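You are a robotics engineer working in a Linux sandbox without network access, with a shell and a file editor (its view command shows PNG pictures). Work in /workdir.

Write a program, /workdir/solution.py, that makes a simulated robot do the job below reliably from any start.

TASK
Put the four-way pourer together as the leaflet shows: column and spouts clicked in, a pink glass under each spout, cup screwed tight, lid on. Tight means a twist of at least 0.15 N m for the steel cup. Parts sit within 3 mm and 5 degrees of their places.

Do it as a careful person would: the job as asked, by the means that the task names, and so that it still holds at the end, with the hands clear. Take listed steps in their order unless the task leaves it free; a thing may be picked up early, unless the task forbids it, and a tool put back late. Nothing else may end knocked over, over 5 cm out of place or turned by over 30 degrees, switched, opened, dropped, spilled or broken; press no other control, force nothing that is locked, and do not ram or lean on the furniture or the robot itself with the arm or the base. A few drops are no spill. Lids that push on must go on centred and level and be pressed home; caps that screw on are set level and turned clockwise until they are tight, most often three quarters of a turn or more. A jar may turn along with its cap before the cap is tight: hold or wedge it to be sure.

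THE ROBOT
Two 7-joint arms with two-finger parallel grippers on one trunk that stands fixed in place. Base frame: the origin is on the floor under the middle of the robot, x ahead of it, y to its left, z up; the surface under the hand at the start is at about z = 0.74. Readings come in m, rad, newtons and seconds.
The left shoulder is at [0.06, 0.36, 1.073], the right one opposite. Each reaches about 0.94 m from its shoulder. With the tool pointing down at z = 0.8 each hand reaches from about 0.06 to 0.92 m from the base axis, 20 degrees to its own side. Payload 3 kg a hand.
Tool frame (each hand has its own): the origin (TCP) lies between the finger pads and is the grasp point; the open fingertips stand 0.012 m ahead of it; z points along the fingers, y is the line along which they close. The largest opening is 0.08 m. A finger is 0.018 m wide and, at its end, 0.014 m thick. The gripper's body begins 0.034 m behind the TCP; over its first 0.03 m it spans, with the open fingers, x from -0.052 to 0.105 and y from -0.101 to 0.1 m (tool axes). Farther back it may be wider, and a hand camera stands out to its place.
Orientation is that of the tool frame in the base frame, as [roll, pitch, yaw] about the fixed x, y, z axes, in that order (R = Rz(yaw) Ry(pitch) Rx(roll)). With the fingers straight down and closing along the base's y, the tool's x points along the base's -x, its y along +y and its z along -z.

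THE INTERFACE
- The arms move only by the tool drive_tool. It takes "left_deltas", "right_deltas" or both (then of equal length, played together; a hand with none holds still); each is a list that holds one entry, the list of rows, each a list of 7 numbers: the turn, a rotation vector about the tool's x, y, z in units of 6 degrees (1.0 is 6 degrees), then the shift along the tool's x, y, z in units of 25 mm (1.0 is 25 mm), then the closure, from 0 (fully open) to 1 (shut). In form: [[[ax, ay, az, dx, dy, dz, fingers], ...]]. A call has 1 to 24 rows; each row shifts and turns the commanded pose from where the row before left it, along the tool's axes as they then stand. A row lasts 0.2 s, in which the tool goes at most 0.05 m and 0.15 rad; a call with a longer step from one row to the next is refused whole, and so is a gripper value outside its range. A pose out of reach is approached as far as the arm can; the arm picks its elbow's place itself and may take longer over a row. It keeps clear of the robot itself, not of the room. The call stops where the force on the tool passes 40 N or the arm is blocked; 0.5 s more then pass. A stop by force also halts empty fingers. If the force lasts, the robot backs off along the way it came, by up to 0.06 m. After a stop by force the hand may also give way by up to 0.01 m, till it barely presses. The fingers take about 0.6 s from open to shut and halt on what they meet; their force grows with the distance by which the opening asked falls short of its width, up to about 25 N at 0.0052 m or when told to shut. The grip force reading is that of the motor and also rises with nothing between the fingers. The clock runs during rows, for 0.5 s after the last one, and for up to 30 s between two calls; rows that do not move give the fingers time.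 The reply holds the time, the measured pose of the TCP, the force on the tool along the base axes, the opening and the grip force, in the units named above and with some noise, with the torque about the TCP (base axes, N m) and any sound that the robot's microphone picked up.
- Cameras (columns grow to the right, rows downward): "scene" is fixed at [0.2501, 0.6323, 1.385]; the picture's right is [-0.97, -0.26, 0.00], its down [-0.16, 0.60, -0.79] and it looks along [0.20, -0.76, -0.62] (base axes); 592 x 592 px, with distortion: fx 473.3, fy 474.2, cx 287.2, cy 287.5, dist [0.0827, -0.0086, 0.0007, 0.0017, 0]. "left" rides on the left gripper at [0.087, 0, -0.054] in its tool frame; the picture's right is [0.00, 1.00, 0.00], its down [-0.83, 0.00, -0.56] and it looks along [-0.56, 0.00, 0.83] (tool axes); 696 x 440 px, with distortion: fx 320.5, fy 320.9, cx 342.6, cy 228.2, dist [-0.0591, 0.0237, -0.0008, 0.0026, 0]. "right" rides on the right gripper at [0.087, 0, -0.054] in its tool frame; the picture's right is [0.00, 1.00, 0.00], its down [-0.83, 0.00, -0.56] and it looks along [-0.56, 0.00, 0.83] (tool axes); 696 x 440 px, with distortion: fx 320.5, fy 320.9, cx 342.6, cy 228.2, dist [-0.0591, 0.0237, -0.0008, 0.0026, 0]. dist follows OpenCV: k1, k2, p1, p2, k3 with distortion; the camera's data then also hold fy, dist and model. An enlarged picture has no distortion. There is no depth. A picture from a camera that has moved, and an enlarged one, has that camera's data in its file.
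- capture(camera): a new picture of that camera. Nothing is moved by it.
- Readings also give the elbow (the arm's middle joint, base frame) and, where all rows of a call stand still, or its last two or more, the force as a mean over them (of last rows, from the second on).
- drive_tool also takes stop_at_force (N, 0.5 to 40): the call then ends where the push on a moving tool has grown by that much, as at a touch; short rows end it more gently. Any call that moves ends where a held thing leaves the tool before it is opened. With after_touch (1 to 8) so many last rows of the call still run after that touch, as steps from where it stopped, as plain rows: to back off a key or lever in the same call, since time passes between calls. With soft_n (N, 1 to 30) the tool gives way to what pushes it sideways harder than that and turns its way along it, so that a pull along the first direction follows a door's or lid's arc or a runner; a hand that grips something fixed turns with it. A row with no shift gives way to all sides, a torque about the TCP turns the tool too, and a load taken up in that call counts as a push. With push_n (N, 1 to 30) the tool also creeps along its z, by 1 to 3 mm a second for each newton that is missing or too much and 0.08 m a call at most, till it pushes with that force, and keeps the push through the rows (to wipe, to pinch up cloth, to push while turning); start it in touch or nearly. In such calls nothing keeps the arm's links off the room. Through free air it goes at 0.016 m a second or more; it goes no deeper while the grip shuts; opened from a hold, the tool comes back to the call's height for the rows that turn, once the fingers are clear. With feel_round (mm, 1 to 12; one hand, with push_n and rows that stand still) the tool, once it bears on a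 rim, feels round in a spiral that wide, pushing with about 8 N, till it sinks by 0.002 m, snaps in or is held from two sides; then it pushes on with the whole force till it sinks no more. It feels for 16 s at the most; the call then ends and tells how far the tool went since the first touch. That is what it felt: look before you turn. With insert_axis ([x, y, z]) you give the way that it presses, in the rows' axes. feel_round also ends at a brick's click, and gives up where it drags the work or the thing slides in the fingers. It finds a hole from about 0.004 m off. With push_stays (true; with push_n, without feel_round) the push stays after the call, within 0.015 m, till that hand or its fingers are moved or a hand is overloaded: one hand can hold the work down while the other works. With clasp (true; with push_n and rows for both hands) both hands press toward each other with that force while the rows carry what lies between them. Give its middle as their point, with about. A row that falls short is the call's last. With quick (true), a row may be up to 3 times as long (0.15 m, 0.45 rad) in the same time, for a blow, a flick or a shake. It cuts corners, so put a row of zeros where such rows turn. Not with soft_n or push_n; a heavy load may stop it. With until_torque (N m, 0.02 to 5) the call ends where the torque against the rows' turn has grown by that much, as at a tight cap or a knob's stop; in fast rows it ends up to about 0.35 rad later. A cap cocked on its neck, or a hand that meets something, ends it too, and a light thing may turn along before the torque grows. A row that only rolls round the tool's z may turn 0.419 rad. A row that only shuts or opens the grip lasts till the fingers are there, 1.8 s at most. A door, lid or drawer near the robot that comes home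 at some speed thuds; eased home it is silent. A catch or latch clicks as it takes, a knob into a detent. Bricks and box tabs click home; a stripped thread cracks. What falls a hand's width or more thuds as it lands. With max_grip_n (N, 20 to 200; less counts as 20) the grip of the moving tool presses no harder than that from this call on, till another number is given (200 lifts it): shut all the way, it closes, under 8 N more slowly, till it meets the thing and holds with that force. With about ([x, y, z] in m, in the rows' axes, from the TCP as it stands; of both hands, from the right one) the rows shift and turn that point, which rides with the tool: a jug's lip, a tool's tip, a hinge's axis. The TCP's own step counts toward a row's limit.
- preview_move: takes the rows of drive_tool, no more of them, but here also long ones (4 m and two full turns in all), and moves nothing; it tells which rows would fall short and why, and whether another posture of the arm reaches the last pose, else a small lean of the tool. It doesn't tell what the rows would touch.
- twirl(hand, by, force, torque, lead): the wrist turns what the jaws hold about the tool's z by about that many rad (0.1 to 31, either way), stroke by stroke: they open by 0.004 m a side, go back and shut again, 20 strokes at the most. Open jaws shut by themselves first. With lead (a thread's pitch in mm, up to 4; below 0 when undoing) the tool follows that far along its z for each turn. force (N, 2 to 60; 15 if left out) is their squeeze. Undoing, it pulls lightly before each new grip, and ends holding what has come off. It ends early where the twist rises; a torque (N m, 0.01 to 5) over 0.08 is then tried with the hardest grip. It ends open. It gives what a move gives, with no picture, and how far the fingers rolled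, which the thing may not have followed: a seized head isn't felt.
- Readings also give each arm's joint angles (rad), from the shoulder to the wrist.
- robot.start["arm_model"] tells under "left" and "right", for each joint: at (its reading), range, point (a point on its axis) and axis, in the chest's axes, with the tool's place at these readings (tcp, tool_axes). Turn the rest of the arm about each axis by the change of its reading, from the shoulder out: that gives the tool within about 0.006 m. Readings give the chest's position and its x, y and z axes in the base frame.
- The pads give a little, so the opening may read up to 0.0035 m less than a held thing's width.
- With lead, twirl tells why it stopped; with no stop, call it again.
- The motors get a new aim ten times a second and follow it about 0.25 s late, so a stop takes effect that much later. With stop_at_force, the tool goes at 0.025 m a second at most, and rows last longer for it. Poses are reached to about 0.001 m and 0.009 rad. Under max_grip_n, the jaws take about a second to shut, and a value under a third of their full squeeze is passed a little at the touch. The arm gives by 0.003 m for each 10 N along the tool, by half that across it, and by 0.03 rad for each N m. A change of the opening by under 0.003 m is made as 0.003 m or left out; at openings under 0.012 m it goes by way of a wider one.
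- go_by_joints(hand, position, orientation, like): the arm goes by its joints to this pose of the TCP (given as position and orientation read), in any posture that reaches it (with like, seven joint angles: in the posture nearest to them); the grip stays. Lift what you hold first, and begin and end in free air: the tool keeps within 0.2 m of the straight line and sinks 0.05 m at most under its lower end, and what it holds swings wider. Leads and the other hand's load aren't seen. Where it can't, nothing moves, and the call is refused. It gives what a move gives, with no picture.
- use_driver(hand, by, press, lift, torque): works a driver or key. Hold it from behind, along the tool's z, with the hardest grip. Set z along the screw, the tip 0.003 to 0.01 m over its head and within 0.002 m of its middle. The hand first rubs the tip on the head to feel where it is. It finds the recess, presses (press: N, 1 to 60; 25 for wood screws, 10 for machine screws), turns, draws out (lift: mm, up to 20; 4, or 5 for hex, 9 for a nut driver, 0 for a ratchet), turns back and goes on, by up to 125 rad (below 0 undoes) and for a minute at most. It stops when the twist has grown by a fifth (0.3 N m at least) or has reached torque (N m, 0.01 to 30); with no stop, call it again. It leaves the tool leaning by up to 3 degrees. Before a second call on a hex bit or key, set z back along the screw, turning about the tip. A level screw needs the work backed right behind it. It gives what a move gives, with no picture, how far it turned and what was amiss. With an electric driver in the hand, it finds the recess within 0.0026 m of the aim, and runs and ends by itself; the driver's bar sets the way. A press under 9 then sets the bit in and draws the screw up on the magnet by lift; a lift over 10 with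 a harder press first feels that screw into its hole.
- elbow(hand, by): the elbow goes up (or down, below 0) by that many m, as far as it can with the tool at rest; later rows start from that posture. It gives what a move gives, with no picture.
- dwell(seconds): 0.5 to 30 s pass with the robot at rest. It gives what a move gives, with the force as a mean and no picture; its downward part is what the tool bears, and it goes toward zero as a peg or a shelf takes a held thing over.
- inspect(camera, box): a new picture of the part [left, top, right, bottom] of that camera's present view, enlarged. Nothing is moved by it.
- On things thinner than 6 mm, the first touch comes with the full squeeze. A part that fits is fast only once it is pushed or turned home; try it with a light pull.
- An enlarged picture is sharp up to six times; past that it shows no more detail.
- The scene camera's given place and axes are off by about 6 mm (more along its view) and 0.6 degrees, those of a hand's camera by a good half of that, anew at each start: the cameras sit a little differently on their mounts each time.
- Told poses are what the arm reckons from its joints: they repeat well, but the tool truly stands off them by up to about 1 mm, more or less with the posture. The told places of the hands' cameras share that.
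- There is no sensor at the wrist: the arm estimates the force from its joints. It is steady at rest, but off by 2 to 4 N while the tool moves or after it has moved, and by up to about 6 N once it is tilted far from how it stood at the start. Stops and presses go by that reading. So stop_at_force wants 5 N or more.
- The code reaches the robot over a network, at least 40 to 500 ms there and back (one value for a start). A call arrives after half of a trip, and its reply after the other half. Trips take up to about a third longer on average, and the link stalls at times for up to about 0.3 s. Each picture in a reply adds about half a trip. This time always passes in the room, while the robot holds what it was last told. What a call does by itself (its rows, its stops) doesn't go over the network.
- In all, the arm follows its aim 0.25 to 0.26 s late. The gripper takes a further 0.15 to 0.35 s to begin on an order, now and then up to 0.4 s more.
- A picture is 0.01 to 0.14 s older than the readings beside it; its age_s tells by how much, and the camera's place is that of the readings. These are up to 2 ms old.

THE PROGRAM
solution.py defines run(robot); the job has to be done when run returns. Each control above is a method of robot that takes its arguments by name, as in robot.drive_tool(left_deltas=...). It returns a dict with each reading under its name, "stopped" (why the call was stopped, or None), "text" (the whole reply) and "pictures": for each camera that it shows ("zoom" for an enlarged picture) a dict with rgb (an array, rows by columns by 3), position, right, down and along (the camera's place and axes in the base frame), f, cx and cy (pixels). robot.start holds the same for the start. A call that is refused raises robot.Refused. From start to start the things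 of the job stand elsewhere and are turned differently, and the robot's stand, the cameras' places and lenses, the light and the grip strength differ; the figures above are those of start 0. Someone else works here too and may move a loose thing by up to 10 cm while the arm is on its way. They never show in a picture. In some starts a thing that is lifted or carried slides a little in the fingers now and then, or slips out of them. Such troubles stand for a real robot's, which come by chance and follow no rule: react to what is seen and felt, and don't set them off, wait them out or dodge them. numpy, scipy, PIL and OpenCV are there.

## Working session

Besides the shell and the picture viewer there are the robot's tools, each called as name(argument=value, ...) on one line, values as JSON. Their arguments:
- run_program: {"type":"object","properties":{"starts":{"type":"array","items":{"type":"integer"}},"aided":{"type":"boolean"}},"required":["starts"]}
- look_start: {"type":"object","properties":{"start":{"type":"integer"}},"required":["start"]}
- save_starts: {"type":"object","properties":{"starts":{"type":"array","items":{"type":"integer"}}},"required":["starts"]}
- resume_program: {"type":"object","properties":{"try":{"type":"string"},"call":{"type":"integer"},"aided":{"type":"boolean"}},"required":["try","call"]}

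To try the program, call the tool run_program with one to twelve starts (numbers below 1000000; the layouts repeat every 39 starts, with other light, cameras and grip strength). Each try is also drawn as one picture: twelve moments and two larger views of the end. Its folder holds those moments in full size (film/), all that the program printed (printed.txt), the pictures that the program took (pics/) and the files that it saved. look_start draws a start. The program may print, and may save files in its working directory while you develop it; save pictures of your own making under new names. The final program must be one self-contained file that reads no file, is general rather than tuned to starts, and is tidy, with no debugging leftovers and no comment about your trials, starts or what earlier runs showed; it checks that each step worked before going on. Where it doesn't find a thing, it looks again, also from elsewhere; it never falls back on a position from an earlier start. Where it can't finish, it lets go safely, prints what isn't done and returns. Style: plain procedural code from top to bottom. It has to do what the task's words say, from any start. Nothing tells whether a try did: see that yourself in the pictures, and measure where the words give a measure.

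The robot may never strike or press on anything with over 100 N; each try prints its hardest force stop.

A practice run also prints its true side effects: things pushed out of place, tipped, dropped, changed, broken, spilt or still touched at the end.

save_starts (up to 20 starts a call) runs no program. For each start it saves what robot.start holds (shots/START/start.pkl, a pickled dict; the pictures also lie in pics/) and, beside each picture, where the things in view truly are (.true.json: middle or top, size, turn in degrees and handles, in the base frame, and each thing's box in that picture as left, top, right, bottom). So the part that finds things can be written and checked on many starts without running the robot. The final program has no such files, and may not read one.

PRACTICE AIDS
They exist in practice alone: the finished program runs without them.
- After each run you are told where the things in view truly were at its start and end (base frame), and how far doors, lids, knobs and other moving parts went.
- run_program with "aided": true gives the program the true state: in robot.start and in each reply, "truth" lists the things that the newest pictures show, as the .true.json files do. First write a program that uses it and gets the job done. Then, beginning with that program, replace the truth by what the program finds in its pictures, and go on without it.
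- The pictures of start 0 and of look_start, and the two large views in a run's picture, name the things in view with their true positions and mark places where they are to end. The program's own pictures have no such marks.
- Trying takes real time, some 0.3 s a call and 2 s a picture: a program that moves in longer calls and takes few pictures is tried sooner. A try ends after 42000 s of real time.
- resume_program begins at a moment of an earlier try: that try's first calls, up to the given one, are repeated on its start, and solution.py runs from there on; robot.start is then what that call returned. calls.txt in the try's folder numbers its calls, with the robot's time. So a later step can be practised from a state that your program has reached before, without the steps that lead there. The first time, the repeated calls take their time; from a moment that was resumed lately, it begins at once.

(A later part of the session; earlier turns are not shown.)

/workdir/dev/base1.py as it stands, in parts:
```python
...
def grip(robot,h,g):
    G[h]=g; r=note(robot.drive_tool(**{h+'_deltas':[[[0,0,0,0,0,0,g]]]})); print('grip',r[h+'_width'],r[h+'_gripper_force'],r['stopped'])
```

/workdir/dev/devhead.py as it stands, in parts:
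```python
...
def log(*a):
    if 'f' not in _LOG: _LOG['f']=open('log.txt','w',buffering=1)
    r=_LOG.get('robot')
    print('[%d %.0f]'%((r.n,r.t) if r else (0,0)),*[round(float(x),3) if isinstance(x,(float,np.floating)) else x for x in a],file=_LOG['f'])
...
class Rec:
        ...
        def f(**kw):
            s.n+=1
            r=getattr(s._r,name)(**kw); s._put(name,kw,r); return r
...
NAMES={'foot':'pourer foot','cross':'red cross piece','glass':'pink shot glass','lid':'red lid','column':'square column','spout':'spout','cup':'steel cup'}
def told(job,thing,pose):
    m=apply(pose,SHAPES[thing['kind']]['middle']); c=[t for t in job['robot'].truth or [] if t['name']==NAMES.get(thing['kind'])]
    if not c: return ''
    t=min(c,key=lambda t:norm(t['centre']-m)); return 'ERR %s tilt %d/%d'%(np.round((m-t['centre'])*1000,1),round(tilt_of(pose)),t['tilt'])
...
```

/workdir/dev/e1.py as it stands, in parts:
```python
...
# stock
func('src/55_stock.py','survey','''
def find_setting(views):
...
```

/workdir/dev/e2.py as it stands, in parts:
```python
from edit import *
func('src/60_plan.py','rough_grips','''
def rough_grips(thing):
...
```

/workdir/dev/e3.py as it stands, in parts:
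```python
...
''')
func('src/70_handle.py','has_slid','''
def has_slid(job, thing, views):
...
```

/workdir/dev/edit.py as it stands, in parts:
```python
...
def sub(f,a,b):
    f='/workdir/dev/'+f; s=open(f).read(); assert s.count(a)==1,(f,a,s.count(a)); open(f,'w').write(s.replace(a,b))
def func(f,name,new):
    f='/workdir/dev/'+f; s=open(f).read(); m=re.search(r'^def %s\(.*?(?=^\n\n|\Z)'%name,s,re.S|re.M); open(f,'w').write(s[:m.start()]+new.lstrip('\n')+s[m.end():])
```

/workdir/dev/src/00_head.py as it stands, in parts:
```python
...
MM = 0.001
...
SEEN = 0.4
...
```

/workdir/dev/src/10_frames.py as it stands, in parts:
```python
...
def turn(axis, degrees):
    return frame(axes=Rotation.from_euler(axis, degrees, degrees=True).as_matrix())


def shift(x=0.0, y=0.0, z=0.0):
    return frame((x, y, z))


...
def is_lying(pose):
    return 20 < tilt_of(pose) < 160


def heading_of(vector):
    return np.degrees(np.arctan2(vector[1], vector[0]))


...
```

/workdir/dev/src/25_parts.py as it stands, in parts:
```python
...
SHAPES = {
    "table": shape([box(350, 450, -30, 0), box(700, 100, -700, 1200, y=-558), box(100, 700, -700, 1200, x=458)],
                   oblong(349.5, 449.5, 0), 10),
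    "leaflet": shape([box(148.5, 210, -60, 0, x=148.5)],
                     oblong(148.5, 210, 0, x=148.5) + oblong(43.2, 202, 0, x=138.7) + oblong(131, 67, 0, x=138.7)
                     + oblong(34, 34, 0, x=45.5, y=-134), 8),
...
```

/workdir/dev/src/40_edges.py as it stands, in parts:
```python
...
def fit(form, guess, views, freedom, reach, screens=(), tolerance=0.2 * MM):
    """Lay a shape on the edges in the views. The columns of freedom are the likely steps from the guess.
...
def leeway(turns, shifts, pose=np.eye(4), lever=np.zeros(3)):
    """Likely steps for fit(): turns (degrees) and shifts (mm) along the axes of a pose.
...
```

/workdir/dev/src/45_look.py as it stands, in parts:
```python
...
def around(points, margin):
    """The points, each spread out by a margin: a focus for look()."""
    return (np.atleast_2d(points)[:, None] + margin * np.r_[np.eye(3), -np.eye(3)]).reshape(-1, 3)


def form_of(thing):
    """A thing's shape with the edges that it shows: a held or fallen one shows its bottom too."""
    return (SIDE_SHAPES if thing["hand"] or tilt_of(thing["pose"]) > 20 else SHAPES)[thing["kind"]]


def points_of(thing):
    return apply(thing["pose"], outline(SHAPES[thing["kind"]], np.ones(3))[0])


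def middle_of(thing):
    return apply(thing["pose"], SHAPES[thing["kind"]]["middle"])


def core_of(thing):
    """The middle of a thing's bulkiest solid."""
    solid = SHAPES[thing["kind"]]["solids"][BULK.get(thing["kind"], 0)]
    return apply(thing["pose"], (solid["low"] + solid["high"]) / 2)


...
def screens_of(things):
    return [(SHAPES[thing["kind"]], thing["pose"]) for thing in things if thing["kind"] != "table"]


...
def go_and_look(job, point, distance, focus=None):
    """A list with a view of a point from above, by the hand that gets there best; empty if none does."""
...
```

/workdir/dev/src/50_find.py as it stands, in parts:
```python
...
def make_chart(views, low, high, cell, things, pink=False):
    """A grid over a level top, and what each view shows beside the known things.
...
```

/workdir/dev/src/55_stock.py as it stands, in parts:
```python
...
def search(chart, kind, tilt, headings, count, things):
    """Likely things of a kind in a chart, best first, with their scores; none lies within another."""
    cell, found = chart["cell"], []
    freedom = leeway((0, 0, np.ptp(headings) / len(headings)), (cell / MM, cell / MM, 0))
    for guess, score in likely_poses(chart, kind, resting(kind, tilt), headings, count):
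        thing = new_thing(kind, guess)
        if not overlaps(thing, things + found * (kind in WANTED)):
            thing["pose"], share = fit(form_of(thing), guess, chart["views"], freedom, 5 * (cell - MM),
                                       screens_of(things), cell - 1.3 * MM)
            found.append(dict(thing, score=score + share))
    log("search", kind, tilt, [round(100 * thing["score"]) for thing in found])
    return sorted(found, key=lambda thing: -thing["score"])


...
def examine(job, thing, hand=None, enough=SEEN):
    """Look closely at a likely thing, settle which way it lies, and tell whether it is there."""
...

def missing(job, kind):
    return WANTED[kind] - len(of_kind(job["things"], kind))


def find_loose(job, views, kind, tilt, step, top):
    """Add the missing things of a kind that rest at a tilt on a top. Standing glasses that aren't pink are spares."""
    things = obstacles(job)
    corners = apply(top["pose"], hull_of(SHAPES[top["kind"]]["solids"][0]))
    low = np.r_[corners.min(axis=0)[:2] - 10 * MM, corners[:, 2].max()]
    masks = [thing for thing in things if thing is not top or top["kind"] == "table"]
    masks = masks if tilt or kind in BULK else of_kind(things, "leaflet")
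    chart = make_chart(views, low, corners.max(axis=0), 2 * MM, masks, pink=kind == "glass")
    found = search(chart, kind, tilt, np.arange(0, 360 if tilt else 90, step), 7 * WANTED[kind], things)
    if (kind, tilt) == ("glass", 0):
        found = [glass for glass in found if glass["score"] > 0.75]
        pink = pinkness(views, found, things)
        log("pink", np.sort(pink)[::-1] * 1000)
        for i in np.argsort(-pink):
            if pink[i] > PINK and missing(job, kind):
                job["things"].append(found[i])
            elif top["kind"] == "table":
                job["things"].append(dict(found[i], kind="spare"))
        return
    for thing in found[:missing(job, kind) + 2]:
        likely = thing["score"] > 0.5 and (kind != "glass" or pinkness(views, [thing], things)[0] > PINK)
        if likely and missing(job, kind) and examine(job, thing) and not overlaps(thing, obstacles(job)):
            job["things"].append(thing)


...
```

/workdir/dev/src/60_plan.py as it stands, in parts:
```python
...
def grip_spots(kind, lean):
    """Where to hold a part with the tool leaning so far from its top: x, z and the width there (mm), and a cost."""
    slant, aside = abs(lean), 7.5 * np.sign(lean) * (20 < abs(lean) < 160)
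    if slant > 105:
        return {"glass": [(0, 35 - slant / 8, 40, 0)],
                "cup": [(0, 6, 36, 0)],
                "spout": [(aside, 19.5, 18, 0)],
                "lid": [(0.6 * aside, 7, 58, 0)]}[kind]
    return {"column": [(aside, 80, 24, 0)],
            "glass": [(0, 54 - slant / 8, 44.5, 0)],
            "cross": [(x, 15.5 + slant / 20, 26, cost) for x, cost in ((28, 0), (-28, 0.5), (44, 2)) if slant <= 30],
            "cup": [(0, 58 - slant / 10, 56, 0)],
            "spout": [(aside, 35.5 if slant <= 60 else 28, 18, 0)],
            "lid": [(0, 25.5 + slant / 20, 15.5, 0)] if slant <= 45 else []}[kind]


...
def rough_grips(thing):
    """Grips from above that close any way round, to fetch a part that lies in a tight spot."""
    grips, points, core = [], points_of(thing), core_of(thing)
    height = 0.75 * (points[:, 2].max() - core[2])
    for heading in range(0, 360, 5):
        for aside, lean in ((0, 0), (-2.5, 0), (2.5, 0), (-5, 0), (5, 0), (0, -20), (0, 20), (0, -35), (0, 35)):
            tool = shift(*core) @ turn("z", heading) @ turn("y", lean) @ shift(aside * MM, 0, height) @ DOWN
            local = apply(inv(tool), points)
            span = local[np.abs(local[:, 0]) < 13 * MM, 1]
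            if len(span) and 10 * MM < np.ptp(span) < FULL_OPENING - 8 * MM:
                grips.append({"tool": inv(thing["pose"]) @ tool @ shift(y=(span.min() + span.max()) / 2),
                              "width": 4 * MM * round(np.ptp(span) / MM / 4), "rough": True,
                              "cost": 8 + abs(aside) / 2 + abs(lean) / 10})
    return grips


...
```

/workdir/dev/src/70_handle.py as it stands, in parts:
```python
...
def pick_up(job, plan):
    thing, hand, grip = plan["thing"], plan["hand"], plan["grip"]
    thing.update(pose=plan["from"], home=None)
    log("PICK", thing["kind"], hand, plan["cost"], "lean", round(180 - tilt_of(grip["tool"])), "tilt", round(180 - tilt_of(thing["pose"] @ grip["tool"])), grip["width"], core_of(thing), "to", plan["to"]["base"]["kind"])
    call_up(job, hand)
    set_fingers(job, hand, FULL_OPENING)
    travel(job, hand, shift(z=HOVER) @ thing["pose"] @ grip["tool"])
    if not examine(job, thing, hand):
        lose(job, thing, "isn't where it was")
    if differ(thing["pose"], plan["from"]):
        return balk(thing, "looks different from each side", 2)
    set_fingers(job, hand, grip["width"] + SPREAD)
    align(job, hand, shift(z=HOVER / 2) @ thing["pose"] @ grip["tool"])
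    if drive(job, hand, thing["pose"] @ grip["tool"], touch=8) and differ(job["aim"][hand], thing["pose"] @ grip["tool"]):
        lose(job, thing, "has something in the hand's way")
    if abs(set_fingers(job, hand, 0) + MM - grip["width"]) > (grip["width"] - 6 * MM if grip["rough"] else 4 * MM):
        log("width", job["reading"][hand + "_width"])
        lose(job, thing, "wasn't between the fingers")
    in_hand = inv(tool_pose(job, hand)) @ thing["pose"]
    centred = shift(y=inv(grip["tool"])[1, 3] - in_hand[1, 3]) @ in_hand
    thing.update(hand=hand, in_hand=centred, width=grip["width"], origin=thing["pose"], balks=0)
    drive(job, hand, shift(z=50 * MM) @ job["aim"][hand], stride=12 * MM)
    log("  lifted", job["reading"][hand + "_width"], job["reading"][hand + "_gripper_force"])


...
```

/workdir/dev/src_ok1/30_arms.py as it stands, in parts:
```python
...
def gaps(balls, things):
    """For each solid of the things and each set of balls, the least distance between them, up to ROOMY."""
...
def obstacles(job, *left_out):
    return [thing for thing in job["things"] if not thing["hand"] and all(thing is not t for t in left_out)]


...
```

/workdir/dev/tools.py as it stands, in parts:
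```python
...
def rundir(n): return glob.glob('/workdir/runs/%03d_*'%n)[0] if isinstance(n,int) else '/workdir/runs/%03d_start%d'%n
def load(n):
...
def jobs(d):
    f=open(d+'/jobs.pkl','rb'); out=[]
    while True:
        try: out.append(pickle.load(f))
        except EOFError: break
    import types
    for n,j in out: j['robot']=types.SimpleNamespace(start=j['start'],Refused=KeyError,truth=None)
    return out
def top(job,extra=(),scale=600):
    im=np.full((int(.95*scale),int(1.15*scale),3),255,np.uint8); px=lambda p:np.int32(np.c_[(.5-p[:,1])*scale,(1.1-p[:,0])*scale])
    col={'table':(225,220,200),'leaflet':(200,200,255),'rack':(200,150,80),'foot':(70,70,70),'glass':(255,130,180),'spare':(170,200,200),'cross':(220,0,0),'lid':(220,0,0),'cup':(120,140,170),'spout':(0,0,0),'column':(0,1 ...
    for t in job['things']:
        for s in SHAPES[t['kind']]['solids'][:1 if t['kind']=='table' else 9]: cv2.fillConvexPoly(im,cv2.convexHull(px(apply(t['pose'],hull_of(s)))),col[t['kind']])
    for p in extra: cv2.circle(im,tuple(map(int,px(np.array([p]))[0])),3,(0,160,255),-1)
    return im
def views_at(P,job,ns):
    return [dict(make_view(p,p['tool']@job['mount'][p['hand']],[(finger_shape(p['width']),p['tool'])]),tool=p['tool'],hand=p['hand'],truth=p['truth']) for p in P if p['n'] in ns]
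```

run_program(starts=[16,17,18,19,20,21], aided=true)

```text
start 16: the program ran to its end; ended at 1339 s after 826 calls; force stops 0; side effects: pourer spout3 on the floor; picture: runs/025_start16/film.png
truly, at the start (base frame, m): pourer foot middle [0.616, -0.106, 0.761], turned -4.0 degrees; red cross piece middle [0.702, 0.16, 0.746], turned -178.0 degrees; pink shot glass middle [0.61, -0.483, 0.772], turned 126.0 degrees; pink shot glass middle [0.491, -0.443, 0.772], turned -40.0 degrees; pink shot glass middle [0.451, -0.185, 0.772], turned -11.0 degrees; pink shot glass middle [0.547, -0.27, 0.772], turned 13.0 degrees; red lid middle [0.616, -0.387, 0.754], turned -104.0 degrees; square column middle [0.493, 0.136, 0.801], turned -90.0 degrees; spout middle [0.657, 0.031, 0.749], turned -151.0 degrees; spout middle [0.374, 0.015, 0.749], turned -140.0 degrees; spout middle [0.458, -0.021, 0.749], turned -147.0 degrees; spout middle [0.405, 0.301, 0.749], turned 134.0 degrees; steel cup middle [0.661, -0.277, 0.768], turned -46.0 degrees
truly, at the end (base frame, m): pourer foot middle [0.617, -0.106, 0.761], turned -4.0 degrees; red cross piece middle [0.702, 0.16, 0.746], turned -178.0 degrees; pink shot glass middle [0.61, -0.483, 0.772], turned 126.0 degrees; pink shot glass middle [0.491, -0.443, 0.772], turned -40.0 degrees; pink shot glass middle [0.451, -0.185, 0.772], turned -11.0 degrees; pink shot glass middle [0.592, -0.226, 0.772], turned 17.0 degrees; red lid middle [0.616, -0.387, 0.754], turned -104.0 degrees; square column middle [0.617, -0.106, 0.818], turned 177.0 degrees; spout middle [0.427, 0.206, 0.765], turned 16.0 degrees; spout middle [0.427, 0.113, 0.765], turned -32.0 degrees; spout middle [0.428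, 0.068, 0.765], turned -166.0 degrees; steel cup middle [0.612, 0.057, 0.775], turned 157.0 degrees
Trouble: the spout was dropped for a test
Trouble: the cup slipped out of the fingers
Trouble: the cup slipped out of the fingers
Trouble: the spout has something in the hand's way
Trouble: not found: cross
Trouble: the spout was dropped for a test
Trouble: not found: spout
Trouble: not found: spout
Trouble: the glass was dropped for a test
Trouble: not found: spout
Trouble: not found: spout
Not done: the glass and all after it.

start 17: the program ran to its end; ended at 1202 s after 661 calls; force stops 1, the hardest at 52 N; side effects: none; picture: runs/025_start17/film.png
truly, at the start (base frame, m): pourer foot middle [0.573, -0.197, 0.761], turned -94.0 degrees; red cross piece middle [0.646, 0.058, 0.746], turned -79.0 degrees; pink shot glass middle [0.43, -0.103, 0.772], turned 132.0 degrees; pink shot glass middle [0.665, -0.346, 0.772], turned 43.0 degrees; pink shot glass middle [0.562, -0.356, 0.772], turned 126.0 degrees; pink shot glass middle [0.553, -0.457, 0.772], turned -71.0 degrees; red lid middle [0.435, -0.517, 0.754], turned -90.0 degrees; square column middle [0.493, 0.086, 0.801], turned -90.0 degrees; spout middle [0.362, 0.125, 0.749], turned -158.0 degrees; spout middle [0.398, -0.019, 0.749], turned 155.0 degrees; spout middle [0.479, 0.223, 0.749], turned -156.0 degrees; spout middle [0.629, -0.062, 0.749], turned 86.0 degrees; steel cup middle [0.413, -0.388, 0.768], turned 144.0 degrees
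truly, at the end (base frame, m): pourer foot middle [0.573, -0.197, 0.761], turned -94.0 degrees; red cross piece middle [0.646, 0.058, 0.746], turned -79.0 degrees; pink shot glass middle [0.43, -0.103, 0.772], turned 132.0 degrees; pink shot glass middle [0.597, -0.16, 0.782], turned 62.0 degrees; pink shot glass middle [0.562, -0.356, 0.772], turned 126.0 degrees; pink shot glass middle [0.635, -0.202, 0.786], turned -113.0 degrees; red lid middle [0.435, -0.517, 0.754], turned -90.0 degrees; square column middle [0.573, -0.197, 0.818], turned 176.0 degrees; spout middle [0.428, 0.017, 0.765], turned -59.0 degrees; spout middle [0.428, 0.063, 0.765], turned -36.0 degrees; spout middle [0.428, 0.109, 0.765], turned -99.0 degrees; spout middle [0.428, 0.156, 0.765], turned 130.0 degrees; steel cup middle [0.361, -0.372, 0.775], turned 174.0 degrees
Trouble: the cup was dropped for a test
Trouble: the glass was dropped for a test
Trouble: the glass was dropped for a test
Trouble: not found: glass
Trouble: the glass wasn't between the fingers
Trouble: not found: glass
Trouble: not found: glass
Trouble: not found: glass
Trouble: not found: glass
Trouble: not found: glass
Trouble: not found: glass
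Not done: the glass and all after it.

start 18: the program ran to its end; ended at 1277 s after 689 calls; force stops 0; side effects: none; picture: runs/025_start18/film.png
truly, at the start (base frame, m): pourer foot middle [0.555, -0.147, 0.761], turned -90.0 degrees; red cross piece middle [0.664, 0.148, 0.746], turned -3.0 degrees; pink shot glass middle [0.585, -0.371, 0.772], turned -60.0 degrees; pink shot glass middle [0.553, -0.503, 0.772], turned -67.0 degrees; pink shot glass middle [0.393, -0.237, 0.772], turned 137.0 degrees; pink shot glass middle [0.425, -0.348, 0.772], turned 4.0 degrees; red lid middle [0.414, -0.478, 0.754], turned -13.0 degrees; square column middle [0.493, 0.136, 0.801], turned -90.0 degrees; spout middle [0.465, -0.008, 0.749], turned 154.0 degrees; spout middle [0.388, -0.004, 0.749], turned 87.0 degrees; spout middle [0.555, 0.219, 0.749], turned 152.0 degrees; spout middle [0.588, -0.012, 0.749], turned -164.0 degrees; steel cup middle [0.698, -0.373, 0.768], turned 156.0 degrees
truly, at the end (base frame, m): pourer foot middle [0.555, -0.147, 0.761], turned -90.0 degrees; red cross piece middle [0.664, 0.148, 0.746], turned -3.0 degrees; pink shot glass middle [0.585, -0.371, 0.772], turned -60.0 degrees; pink shot glass middle [0.553, -0.503, 0.772], turned -67.0 degrees; pink shot glass middle [0.393, -0.237, 0.772], turned 137.0 degrees; pink shot glass middle [0.425, -0.348, 0.772], turned 4.0 degrees; red lid middle [0.414, -0.478, 0.754], turned -13.0 degrees; square column middle [0.555, -0.147, 0.818], turned -180.0 degrees; spout middle [0.182, 0.0, 0.055], turned -94.0 degrees; spout middle [0.428, 0.067, 0.765], turned -122.0 degrees; spout middle [0.555, 0.219, 0.749], turned 152.0 degrees; spout middle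 [0.772, 0.257, 0.749], turned 7.0 degrees; steel cup middle [0.592, 0.016, 0.775], turned -22.0 degrees
Trouble: the spout was dropped for a test
Trouble: not found: spout
Trouble: not found: spout
Trouble: the spout isn't where it was
Trouble: the spout isn't where it was
Trouble: the spout isn't where it was
Trouble: the spout isn't where it was
Trouble: the spout isn't where it was
Trouble: the spout isn't where it was
Trouble: the spout isn't where it was
Trouble: the spout isn't where it was
Not done: the glass and all after it.

start 19: the program ran to its end; ended at 1100 s after 603 calls; force stops 0; side effects: none; picture: runs/025_start19/film.png
truly, at the start (base frame, m): pourer foot middle [0.341, -0.066, 0.761], turned -95.0 degrees; red cross piece middle [0.539, 0.141, 0.746], turned -83.0 degrees; pink shot glass middle [0.505, -0.063, 0.772], turned 92.0 degrees; pink shot glass middle [0.417, -0.27, 0.772], turned 152.0 degrees; pink shot glass middle [0.239, -0.289, 0.772], turned 120.0 degrees; pink shot glass middle [0.347, -0.387, 0.772], turned -120.0 degrees; red lid middle [0.49, -0.357, 0.754], turned 33.0 degrees; square column middle [0.393, 0.186, 0.801], turned -90.0 degrees; spout middle [0.411, 0.307, 0.749], turned 145.0 degrees; spout middle [0.469, 0.293, 0.749], turned 106.0 degrees; spout middle [0.278, 0.281, 0.749], turned 127.0 degrees; spout middle [0.277, 0.336, 0.749], turned 129.0 degrees; steel cup middle [0.518, -0.215, 0.768], turned 2.0 degrees; pourer leaflet middle [0.759, 0.076, 0.873], turned -87.0 degrees; shot glass middle [0.753, -0.378, 0.772], turned 164.0 degrees; shot glass middle [0.753, -0.44, 0.772], turned -159.0 degrees
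truly, at the end (base frame, m): pourer foot middle [0.341, -0.066, 0.761], turned -95.0 degrees; red cross piece middle [0.539, 0.141, 0.746], turned -83.0 degrees; pink shot glass middle [0.505, -0.063, 0.772], turned 92.0 degrees; pink shot glass middle [0.417, -0.27, 0.772], turned 152.0 degrees; pink shot glass middle [0.239, -0.289, 0.772], turned 120.0 degrees; pink shot glass middle [0.347, -0.387, 0.772], turned -120.0 degrees; red lid middle [0.49, -0.357, 0.754], turned 33.0 degrees; square column middle [0.357, 0.051, 0.773], turned 85.0 degrees; spout middle [0.411, 0.307, 0.749], turned 145.0 degrees; spout middle [0.469, 0.293, 0.749], turned 106.0 degrees; spout middle [0.278, 0.281, 0.749], turned 127.0 degrees; spout middle [0.277, 0.336, 0.749], turned 129.0 degrees; steel cup middle [0.518, -0.215, 0.768], turned 2.0 degrees
Trouble: the column was dropped for a test
Trouble: the column isn't where it was
Trouble: not found: column
Trouble: not found: glass
Trouble: the column isn't where it was
Trouble: not found: glass
Trouble: not found: glass
Trouble: not found: column
Trouble: not found: column
Trouble: not found: column
Trouble: the column isn't where it was
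Not done: the column and all after it.

start 20: the program ran to its end; ended at 1290 s after 682 calls; force stops 0; side effects: pourer spout1 on the floor; picture: runs/025_start20/film.png
truly, at the start (base frame, m): pourer foot middle [0.427, -0.112, 0.761], turned -86.0 degrees; red cross piece middle [0.593, 0.166, 0.746], turned -90.0 degrees; pink shot glass middle [0.339, -0.264, 0.772], turned 87.0 degrees; pink shot glass middle [0.371, -0.364, 0.772], turned -165.0 degrees; pink shot glass middle [0.602, -0.029, 0.772], turned -49.0 degrees; pink shot glass middle [0.544, -0.264, 0.772], turned -124.0 degrees; red lid middle [0.5, -0.379, 0.754], turned 54.0 degrees; square column middle [0.443, 0.186, 0.801], turned -90.0 degrees; spout middle [0.495, 0.028, 0.749], turned -105.0 degrees; spout middle [0.57, 0.059, 0.749], turned 91.0 degrees; spout middle [0.344, 0.17, 0.749], turned 6.0 degrees; spout middle [0.483, 0.243, 0.749], turned 178.0 degrees; steel cup middle [0.68, -0.393, 0.768], turned -9.0 degrees; shot glass middle [0.803, -0.378, 0.772], turned 164.0 degrees; shot glass middle [0.803, -0.44, 0.772], turned -159.0 degrees; shot glass middle [0.803, -0.316, 0.772], turned 127.0 degrees
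truly, at the end (base frame, m): pourer foot middle [0.427, -0.111, 0.761], turned -86.0 degrees; red cross piece middle [0.593, 0.166, 0.746], turned -90.0 degrees; pink shot glass middle [0.339, -0.264, 0.772], turned 87.0 degrees; pink shot glass middle [0.371, -0.364, 0.772], turned -165.0 degrees; pink shot glass middle [0.602, -0.029, 0.772], turned -49.0 degrees; pink shot glass middle [0.544, -0.264, 0.772], turned -124.0 degrees; red lid middle [0.5, -0.379, 0.754], turned 54.0 degrees; square column middle [0.427, -0.111, 0.818], turned -176.0 degrees; spout middle [0.378, 0.118, 0.765], turned -37.0 degrees; spout middle [0.378, 0.255, 0.765], turned 76.0 degrees; spout middle [0.483, 0.243, 0.749], turned 178.0 degrees; steel cup middle [0.68, -0.393, 0.768], turned -9.0 degrees
Trouble: the spout was dropped for a test
Trouble: not found: spout
Trouble: the spout isn't where it was
Trouble: the spout isn't where it was
Trouble: not found: spout
Trouble: the spout isn't where it was
Trouble: the spout isn't where it was
Trouble: the spout isn't where it was
Trouble: not found: spout
Trouble: not found: spout
Trouble: not found: spout
Not done: the glass and all after it.

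start 21: the program ran to its end; ended at 1372 s after 706 calls; force stops 0; side effects: none; picture: runs/025_start21/film.png
truly, at the start (base frame, m): pourer foot middle [0.459, -0.137, 0.761], turned 91.0 degrees; red cross piece middle [0.636, 0.133, 0.746], turned 21.0 degrees; pink shot glass middle [0.479, -0.282, 0.772], turned 105.0 degrees; pink shot glass middle [0.504, -0.362, 0.772], turned 83.0 degrees; pink shot glass middle [0.403, -0.52, 0.772], turned 99.0 degrees; pink shot glass middle [0.608, -0.05, 0.772], turned 69.0 degrees; red lid middle [0.384, -0.364, 0.754], turned -156.0 degrees; square column middle [0.443, 0.136, 0.801], turned -90.0 degrees; spout middle [0.511, 0.272, 0.749], turned 30.0 degrees; spout middle [0.394, 0.244, 0.749], turned 112.0 degrees; spout middle [0.322, -0.073, 0.749], turned 132.0 degrees; spout middle [0.69, -0.028, 0.749], turned 113.0 degrees; steel cup middle [0.65, -0.306, 0.768], turned -150.0 degrees; pourer leaflet middle [0.853, 0.043, 0.873], turned -88.0 degrees
truly, at the end (base frame, m): pourer foot middle [0.458, -0.138, 0.761], turned 90.0 degrees; red cross piece middle [0.458, -0.137, 0.856], turned 1.0 degrees; pink shot glass middle [0.459, -0.196, 0.786], turned 61.0 degrees; pink shot glass middle [0.398, -0.138, 0.786], turned -29.0 degrees; pink shot glass middle [0.517, -0.136, 0.786], turned 32.0 degrees; pink shot glass middle [0.458, -0.079, 0.786], turned 23.0 degrees; red lid middle [0.458, -0.137, 0.938], turned -130.0 degrees; square column middle [0.458, -0.138, 0.818], turned -179.0 degrees; spout middle [0.398, -0.138, 0.861], turned -8.0 degrees; spout middle [0.518, -0.136, 0.861], turned 61.0 degrees; spout middle [0.46, -0.197, 0.861], turned -98.0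 degrees; spout middle [0.457, -0.077, 0.861], turned 28.0 degrees; steel cup middle [0.458, -0.138, 0.897], turned 168.0 degrees
Trouble: the spout was dropped for a test
Trouble: the spout was dropped for a test
Trouble: the cup was dropped for a test
The pourer is complete.
```

```bash
cd /workdir/dev; export OMP_NUM_THREADS=1; ./L 025 'DROP|slipped|passe|before|not found: cross|hand.s way' 150; ./L 025_start21 'force|pressed' | tail -4; grep -B12 -A3 "wasn't between" ../runs/025_start17/log.txt | grep -v "search\|pink" | sed -E 's/ +/ /g' | cut -c1-220
```

```text
== 025_start16
[130 210] DROP spout [0.55 0.11 0.82]
[132 213] DROPPED [([0.545, 0.149, 0.758], 180)]
[183 300] TROUBLE the cup slipped out of the fingers
[239 407] TROUBLE the cup slipped out of the fingers
[337 576] TROUBLE the spout has something in the hand's way
[392 660] TROUBLE not found: cross
[545 902] DROP spout [0.39 0.04 0.85]
[547 905] DROPPED [([-0.181, -0.452, 0.009], 91)]
[717 1161] DROP glass [0.58 -0.24 0.85]
[719 1164] DROPPED [([0.592, -0.226, 0.772], 0)]
== 025_start17
[146 263] DROP cup [0.41 -0.39 0.83]
[148 266] DROPPED [([0.361, -0.372, 0.775], 0)]
[275 488] DROP glass [0.61 -0.33 0.9]
[277 491] DROPPED [([0.616, -0.315, 0.772], 0)]
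[344 602] DROP glass [0.63 -0.2 0.94]
[346 606] DROPPED [([0.581, -0.154, 0.783], 87)]
[436 778] > drive_tool stopped in row 1: the force on the tool passed its limit at 52 N (the readings are from after the stop)
== 025_start18
[125 212] DROP spout [0.47 0.03 0.87]
[127 215] DROPPED [([0.182, 0.0, 0.055], 91)]
== 025_start19
[83 152] DROP column [0.36 0.01 0.9]
[85 155] DROPPED [([0.357, 0.051, 0.773], 93)]
== 025_start20
[123 217] DROP spout [0.47 0.03 0.82]
[125 220] DROPPED [([0.454, -0.298, 0.009], 91)]
== 025_start21
[147 265] DROP spout [0.35 0.03 0.83]
[149 269] DROPPED [([0.365, -0.008, 0.749], 91)]
[220 403] DROP spout [0.35 0.11 0.83]
[222 406] DROPPED [([0.322, 0.159, 0.749], 91)]
[272 502] DROP cup [0.64 -0.2 0.84]
[274 505] DROPPED [([0.649, -0.29, 0.768], 71)]
[698 1361] before [-1.0, -0.5, 28.8]
[694 1351] force [1.1, 1.5, 0.6]
[696 1356] force [0.5, 0.8, 21.2]
[699 1362] force [0.8, -0.1, 30.7]
[700 1363] pressed [0.67 -1.49 0.33 0.99 0.65 -1.92] False
[426 752] examine cup [ 0.36 -0.37 0.79] [ 0. 0. -0.2 2.11 -0.49 0. ] [0.77] ERR [1.6 2.5 0.7] tilt 0/0 
[428 758] examine glass [ 0.58 -0.15 0.78] [ 0. -0. -1.15 -0.68 -0.34 0. ] [0.55 0.49 0.47 0.35 0.31] ERR [-0.6 0.7 0.9] tilt 86/87 
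[428 758] PICK glass left 19.794 lean 75 tilt 20 0.072 [ 0.58 -0.15 0.78] to table
[433 772] examine glass [ 0.58 -0.15 0.78] [-0. -0. -0.31 0.49 0.79 0. ] [0.61 0.6 0.34 0.33 0.3 ] ERR [-0. 1.7 0.9] tilt 86/87 
[436 778] > drive_tool stopped in row 1 (left hand): the force on the tool passed its limit at 52 N (the readings are from after the stop); the commanded pose is now the measured one
[436 778] width 0.0
[436 778] TROUBLE the glass wasn't between the fingers
[436 778] --- cpu 71
[454 808] nest column 0.121
[454 808] nest glass 0.07
```

```bash
cd /workdir/dev; export OMP_NUM_THREADS=1; ./L 025_start19 'TROUBLE|pink \[ ?[0-9]|examine column|search column 90' 130 | head -36; ./L 025_start16 'cross' 150 | head -12 | tail -7; grep -B4 "hand's way" ../runs/025_start16/log.txt | sed -E 's/ +/ /g' | cut -c1-150
```

```text
== 025_start19
[53 96] examine column [0.39 0.19 0.8] [0. 0. 0.11 0.13 -0.37 0.] [0.93] ERR [0.2 -0.2 2.6] tilt 0/0 
[58 106] pink [61.85 46.93 41.93 41.55 7.3 6.78 5.48 5.43 5.2 4.87 4.01 3.45 3.09 3.04 2.99 1.79]
[76 140] examine column [0.39 0.19 0.8] [0. 0. 0.19 0.67 -0.73 0.] [0.6] ERR [0.9 -1. 2.6] tilt 0/0 
[85 155] TROUBLE the column was dropped for a test
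[108 198] pink [56.54 48.19 43.83 37.96 5.82 5.23 4.54 4.12 4. 3.76 3.27 3.22 3.11 2.45 1.36 -0.34]
[122 222] search column 90 [63, 40]
[125 228] examine column [0.36 0.07 0.75] [-0. -0. 177.46 -1.44 103.52 0.] [0.29 0.2 0.12 0.11 0.09] ERR [-0.3 14.4 -19.9] tilt 90
[125 228] search column 90 [57, 53, 45, 47]
[128 232] examine column [0.35 0. 0.77] [0. 0. 1.08 2.37 4.64 0.] [0.23 0.23 0.2 0.15 0.12] ERR [-1. -40.3 1.2] tilt 90/93 
[131 237] examine column [0.31 0.01 0.77] [-0. 0. 2.72 -2.8 1.39 0.] [0.29 0.27 0.11 0.1 0.1] ERR [-49.5 -37.4 1.2] tilt 90/93 
[134 241] examine column [0.34 -0.06 0.82] [0. 0. -6.52 7.53 -4.14 0.] [0.43] ERR [-12.3 -115.4 44.7] tilt 0/93 
[137 245] examine column [0.34 -0.06 0.82] [0. 0. -1.03 -1.28 1.4 0.] [0.19] ERR [-13.6 -114. 44.7] tilt 0/93 
[137 245] TROUBLE the column isn't where it was
[163 290] pink [58.9 57.24 47.01 42.1 1.05 0.81 0.52 0.51 -0.44 -1.6 -2.25]
[178 318] search column 90 [71, 85]
[178 318] examine column [0.86 -0.13 0.75] [0. 0. 0. 0. 0. 0.] [0. 0. 0. 0. 0.] ERR [502.6 -184.8 -19.9] tilt 90/93 
[181 323] examine column [0.37 0.06 0.75] [-0. 0. 178.01 -12.26 -111.88 0.] [0.38 0.33 0.11 0.11 0.09] ERR [1.4 1.9 -19.9] tilt 90
[184 327] examine column [0.36 0.03 0.8] [0. 0. -0.86 0.77 0.79 0.] [0.2] ERR [1.3 -21.7 23.6] tilt 0/93 
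[187 330] examine column [0.36 0.01 0.8] [0. 0. -4.49 -1.91 -0.11 0.] [0.38] ERR [-2. -44.4 23.6] tilt 0/93 
[187 330] search column 90 [54, 62]
[190 333] examine column [0.36 0. 0.77] [0. 0. 0.19 -0.31 6.01 0.] [0.22 0.2 0.19 0.15 0.13] ERR [-1.4 -41.5 1.2] tilt 90/93 
[193 338] examine column [0.42 -0.1 0.77] [0. 0. -0.89 1.18 2.41 0.] [0.26 0.25 0.12 0.11 0.09] ERR [63.4 -142.3 1.2] tilt 90/93 
[196 342] examine column [0.35 -0.08 0.82] [0. 0. -0.63 -4.26 -7.57 0.] [0.25] ERR [-11.3 -141.9 44.7] tilt 0/93 
[199 345] examine column [0.35 -0.02 0.82] [0. 0. 0.87 -1.16 0.14 0.] [0.21] ERR [-3.7 -69. 44.7] tilt 0/93 
[202 348] examine column [0.36 0.01 0.82] [0. 0. -4.27 -1.8 -4.25 0.] [0.28] ERR [-1.5 -43.1 44.7] tilt 0/93 
[202 348] search column 90 [50]
[205 352] examine column [0.41 0.16 0.78] [0. -0. 0.67 1.96 -2.47 0.] [0.33 0.27 0.09 0.09 0.08] ERR [56.7 108.6 7.1] tilt 90/93 
[205 352] TROUBLE not found: column
[229 396] pink [51.25 42.88 41.79 3.27 3.02 2.88 2.68 2.19 1.89 1.42 0.88 0.32 0.13 -0.56 -0.65]
[242 422] search column 90 [71]
[244 428] examine column [0.35 0.05 0.75] [-0. -0. 0.67 3.57 9.13 0.] [0.38 0.35 0.18 0.14 0.13] ERR [0.2 9.1 -19.9] tilt 90/93 
[246 432] examine column [0.37 0.06 0.8] [0. 0. 1.03 -10.85 9.39 0.] [0.31] ERR [1.1 17. 23.6] tilt 0/93 
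[248 434] examine column [0.37 0.03 0.8] [0. 0. -5.55 -11.63 0.49 0.] [0.33] ERR [-0.9 -20.8 23.6] tilt 0/93 
[248 434] search column 90 [57, 61]
[250 439] examine column [0.42 -0.1 0.77] [0. 0. 1.28 1.4 -3.11 0.] [0.31 0.25 0.11 0.1 0.09] ERR [62.6 -156.2 1.2] tilt 90/93 
[205 338] search cross 0 [134, 41, 33]
[207 342] examine cross [0.7 0.16 0.75] [0. 0. -0.11 0.2 -0.2 0.] [0.85] ERR [0.2 0. 0.4] tilt 0/0 
[259 447] search cross 0 [135]
[262 452] examine cross [0.7 0.16 0.75] [0. 0. -0.15 -0.46 -0.14 0.] [0.85] ERR [0.2 -0. 0.4] tilt 0/0 
[363 612] search cross 0 [46, 18]
[371 631] search cross 0 [29, 25, 24]
[389 652] search cross 0 [22]
[329 562] --- cpu 62
[329 562] PICK spout left 30.145 lean 120 tilt 60 0.018 [0.55 0.15 0.75] to table
[334 572] examine spout [0.55 0.15 0.75] [ 0. 0. -0.01 0.42 -0.3 0. ] [0.79] ERR [ 0.7 -0.9 0.4] tilt 180/180 
[337 576] > drive_tool stopped in row 1 (left hand): the force on the tool changed by as much as was asked; the commanded pose now lies on the row's l
[337 576] TROUBLE the spout has something in the hand's way
```

```bash
cd /workdir/dev; export OMP_NUM_THREADS=1; cat > /tmp/e.py <<'EOF'
import sys; sys.path.insert(0,'/workdir/dev')
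from edit import *
sub('src/60_plan.py','"cup": [(0, 58 - slant / 10, 56, 0)],','"cup": [(0, np.interp(slant, [0, 45, 60, 105], [43, 55, 56, 47]), 56, 0)],')
sub('src/60_plan.py','''    for heading in range(0, 360, 5):
        for aside''','''    for heading in heading_of(thing["pose"][:, 2]) + np.arange(0, 360, 5 if thing["kind"] == "spout" else 90):
        for aside''')
sub('src/70_handle.py','@ grip["tool"], touch=8)','@ grip["tool"], touch=12)')
sub('src/55_stock.py','def missing(','''def examine_propped(job, thing):
    """Like examine(), but from two sides, for a fallen thing that may rest on or against another."""
    form, core, fits = form_of(thing), core_of(thing), []
    focus = around(core, form["radius"] + 30 * MM)
    views = sum((go_and_look(job, core + [0, y, 0], 0.3, focus) for y in (-0.07, 0.07)), [])
    level = shift(*core) @ turn("z", heading_of(thing["pose"][:, 2]))
    for spun in [level @ turn("z", spin) for spin in range(0, 360, 30)]:
        for tip, rise in ((0, 0), (0, 20), (-18, 5), (18, 5)):
            guess = shift(z=rise * MM) @ spun @ turn("y", tip) @ inv(level) @ thing["pose"]
            fits.append(fit(form, guess, views, leeway((0, 6, 8), (5, 5, 6), spun, guess[:3, 3] - core), 20 * MM,
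                            screens_of(obstacles(job, thing)), 0.3 * MM))
    thing["pose"], share = max(fits, key=lambda found: found[1])
    log("propped", thing["kind"], core, np.sort([f[1] for f in fits])[::-1][:5], told(job, thing, thing["pose"]))
    return len(views) == 2 and share > SEEN


def glimpse(job, thing, views):
    """The share of a thing's edges that far views show where it is thought to be."""
    return fit(form_of(thing), thing["pose"], views, leeway((0, 0, 0), (1, 1, 1)), 3 * MM,
               screens_of(obstacles(job, thing)), 0.7 * MM)[1]


def missing(''')
func('src/55_stock.py','overlaps','''
def meets(points, things):
    """Whether any of the points is in or close by one of the things on the table."""
    balls = np.c_[points, np.full(len(points), 4 * MM)]
    return gaps(balls[None], [thing for thing in things if thing["kind"] != "table"]).min() < 0


def overlaps(thing, things):
    return meets(core_of(thing)[None], things)
''')
sub('src/55_stock.py','''    low = np.r_[corners.min(axis=0)[:2] - 10 * MM, corners[:, 2].max()]
''','''    margin = 10 * MM if top["kind"] == "table" else SHAPES[kind]["radius"]
    low = np.r_[corners.min(axis=0)[:2] - margin, corners[:, 2].max()]
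''')
sub('src/55_stock.py','make_chart(views, low, corners.max(axis=0), 2 * MM','make_chart(views, low, corners.max(axis=0) + margin, 2 * MM')
sub('src/55_stock.py','''        if likely and missing(job, kind) and examine(job, thing) and not overlaps(thing, obstacles(job)):''','''        check = examine_propped if job["troubles"] and is_lying(thing["pose"]) and meets(points_of(thing), things) else examine
        if likely and missing(job, kind) and check(job, thing) and not overlaps(thing, obstacles(job)):''')
EOF
python /tmp/e.py; cat > t33.py <<'EOF'
# how well things at their known places show in the tours
exec(open('tools.py').read()); exec(open('devhead.py').read()); R={}
for run in [(21,0),(21,4),(23,7),(23,9),(23,15),(24,10),(25,17),(25,21),(25,16)]:
    P,C=load(run); J=jobs(rundir(run))
    for (n0,job),(n,_) in list(zip(J,J[1:]))[1:]:
        ns=[p['n'] for p in P if n0<p['n']<=n and 'zoom' not in p['file']]
        if len(ns)<6: continue
        V=views_at(P,job,ns[:6])
        for t in obstacles(job)[2:]:
            if t['kind'] in NAMES:
                e=min([norm(middle_of(t)-x['centre']) for v in V for x in v['truth'] if x['name']==NAMES[t['kind']]],default=0)
                R.setdefault((t['kind'],str(t['home']),e<.004),[]).append(glimpse(job,t,V))
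for k in sorted(R): print(*k,len(R[k]),np.percentile(R[k],[0,10,50,100]))
EOF
python t33.py
```

```text
column foot True 34 [0.33 0.38 0.49 0.65]
cross None True 31 [0.5  0.58 0.68 0.8 ]
cross foot True 2 [0.68 0.68 0.69 0.69]
cup None True 22 [0.31 0.38 0.46 0.59]
foot None True 34 [0.4  0.47 0.58 0.79]
glass None False 2 [0.51 0.52 0.56 0.6 ]
glass None True 88 [0.24 0.52 0.62 0.73]
glass foot True 34 [0.4  0.49 0.54 0.77]
lid None True 34 [0.38 0.49 0.6  0.69]
spout None False 3 [0.12 0.18 0.39 0.42]
spout None True 28 [0.31 0.36 0.51 0.65]
spout rack True 95 [0.45 0.57 0.65 0.73]
```

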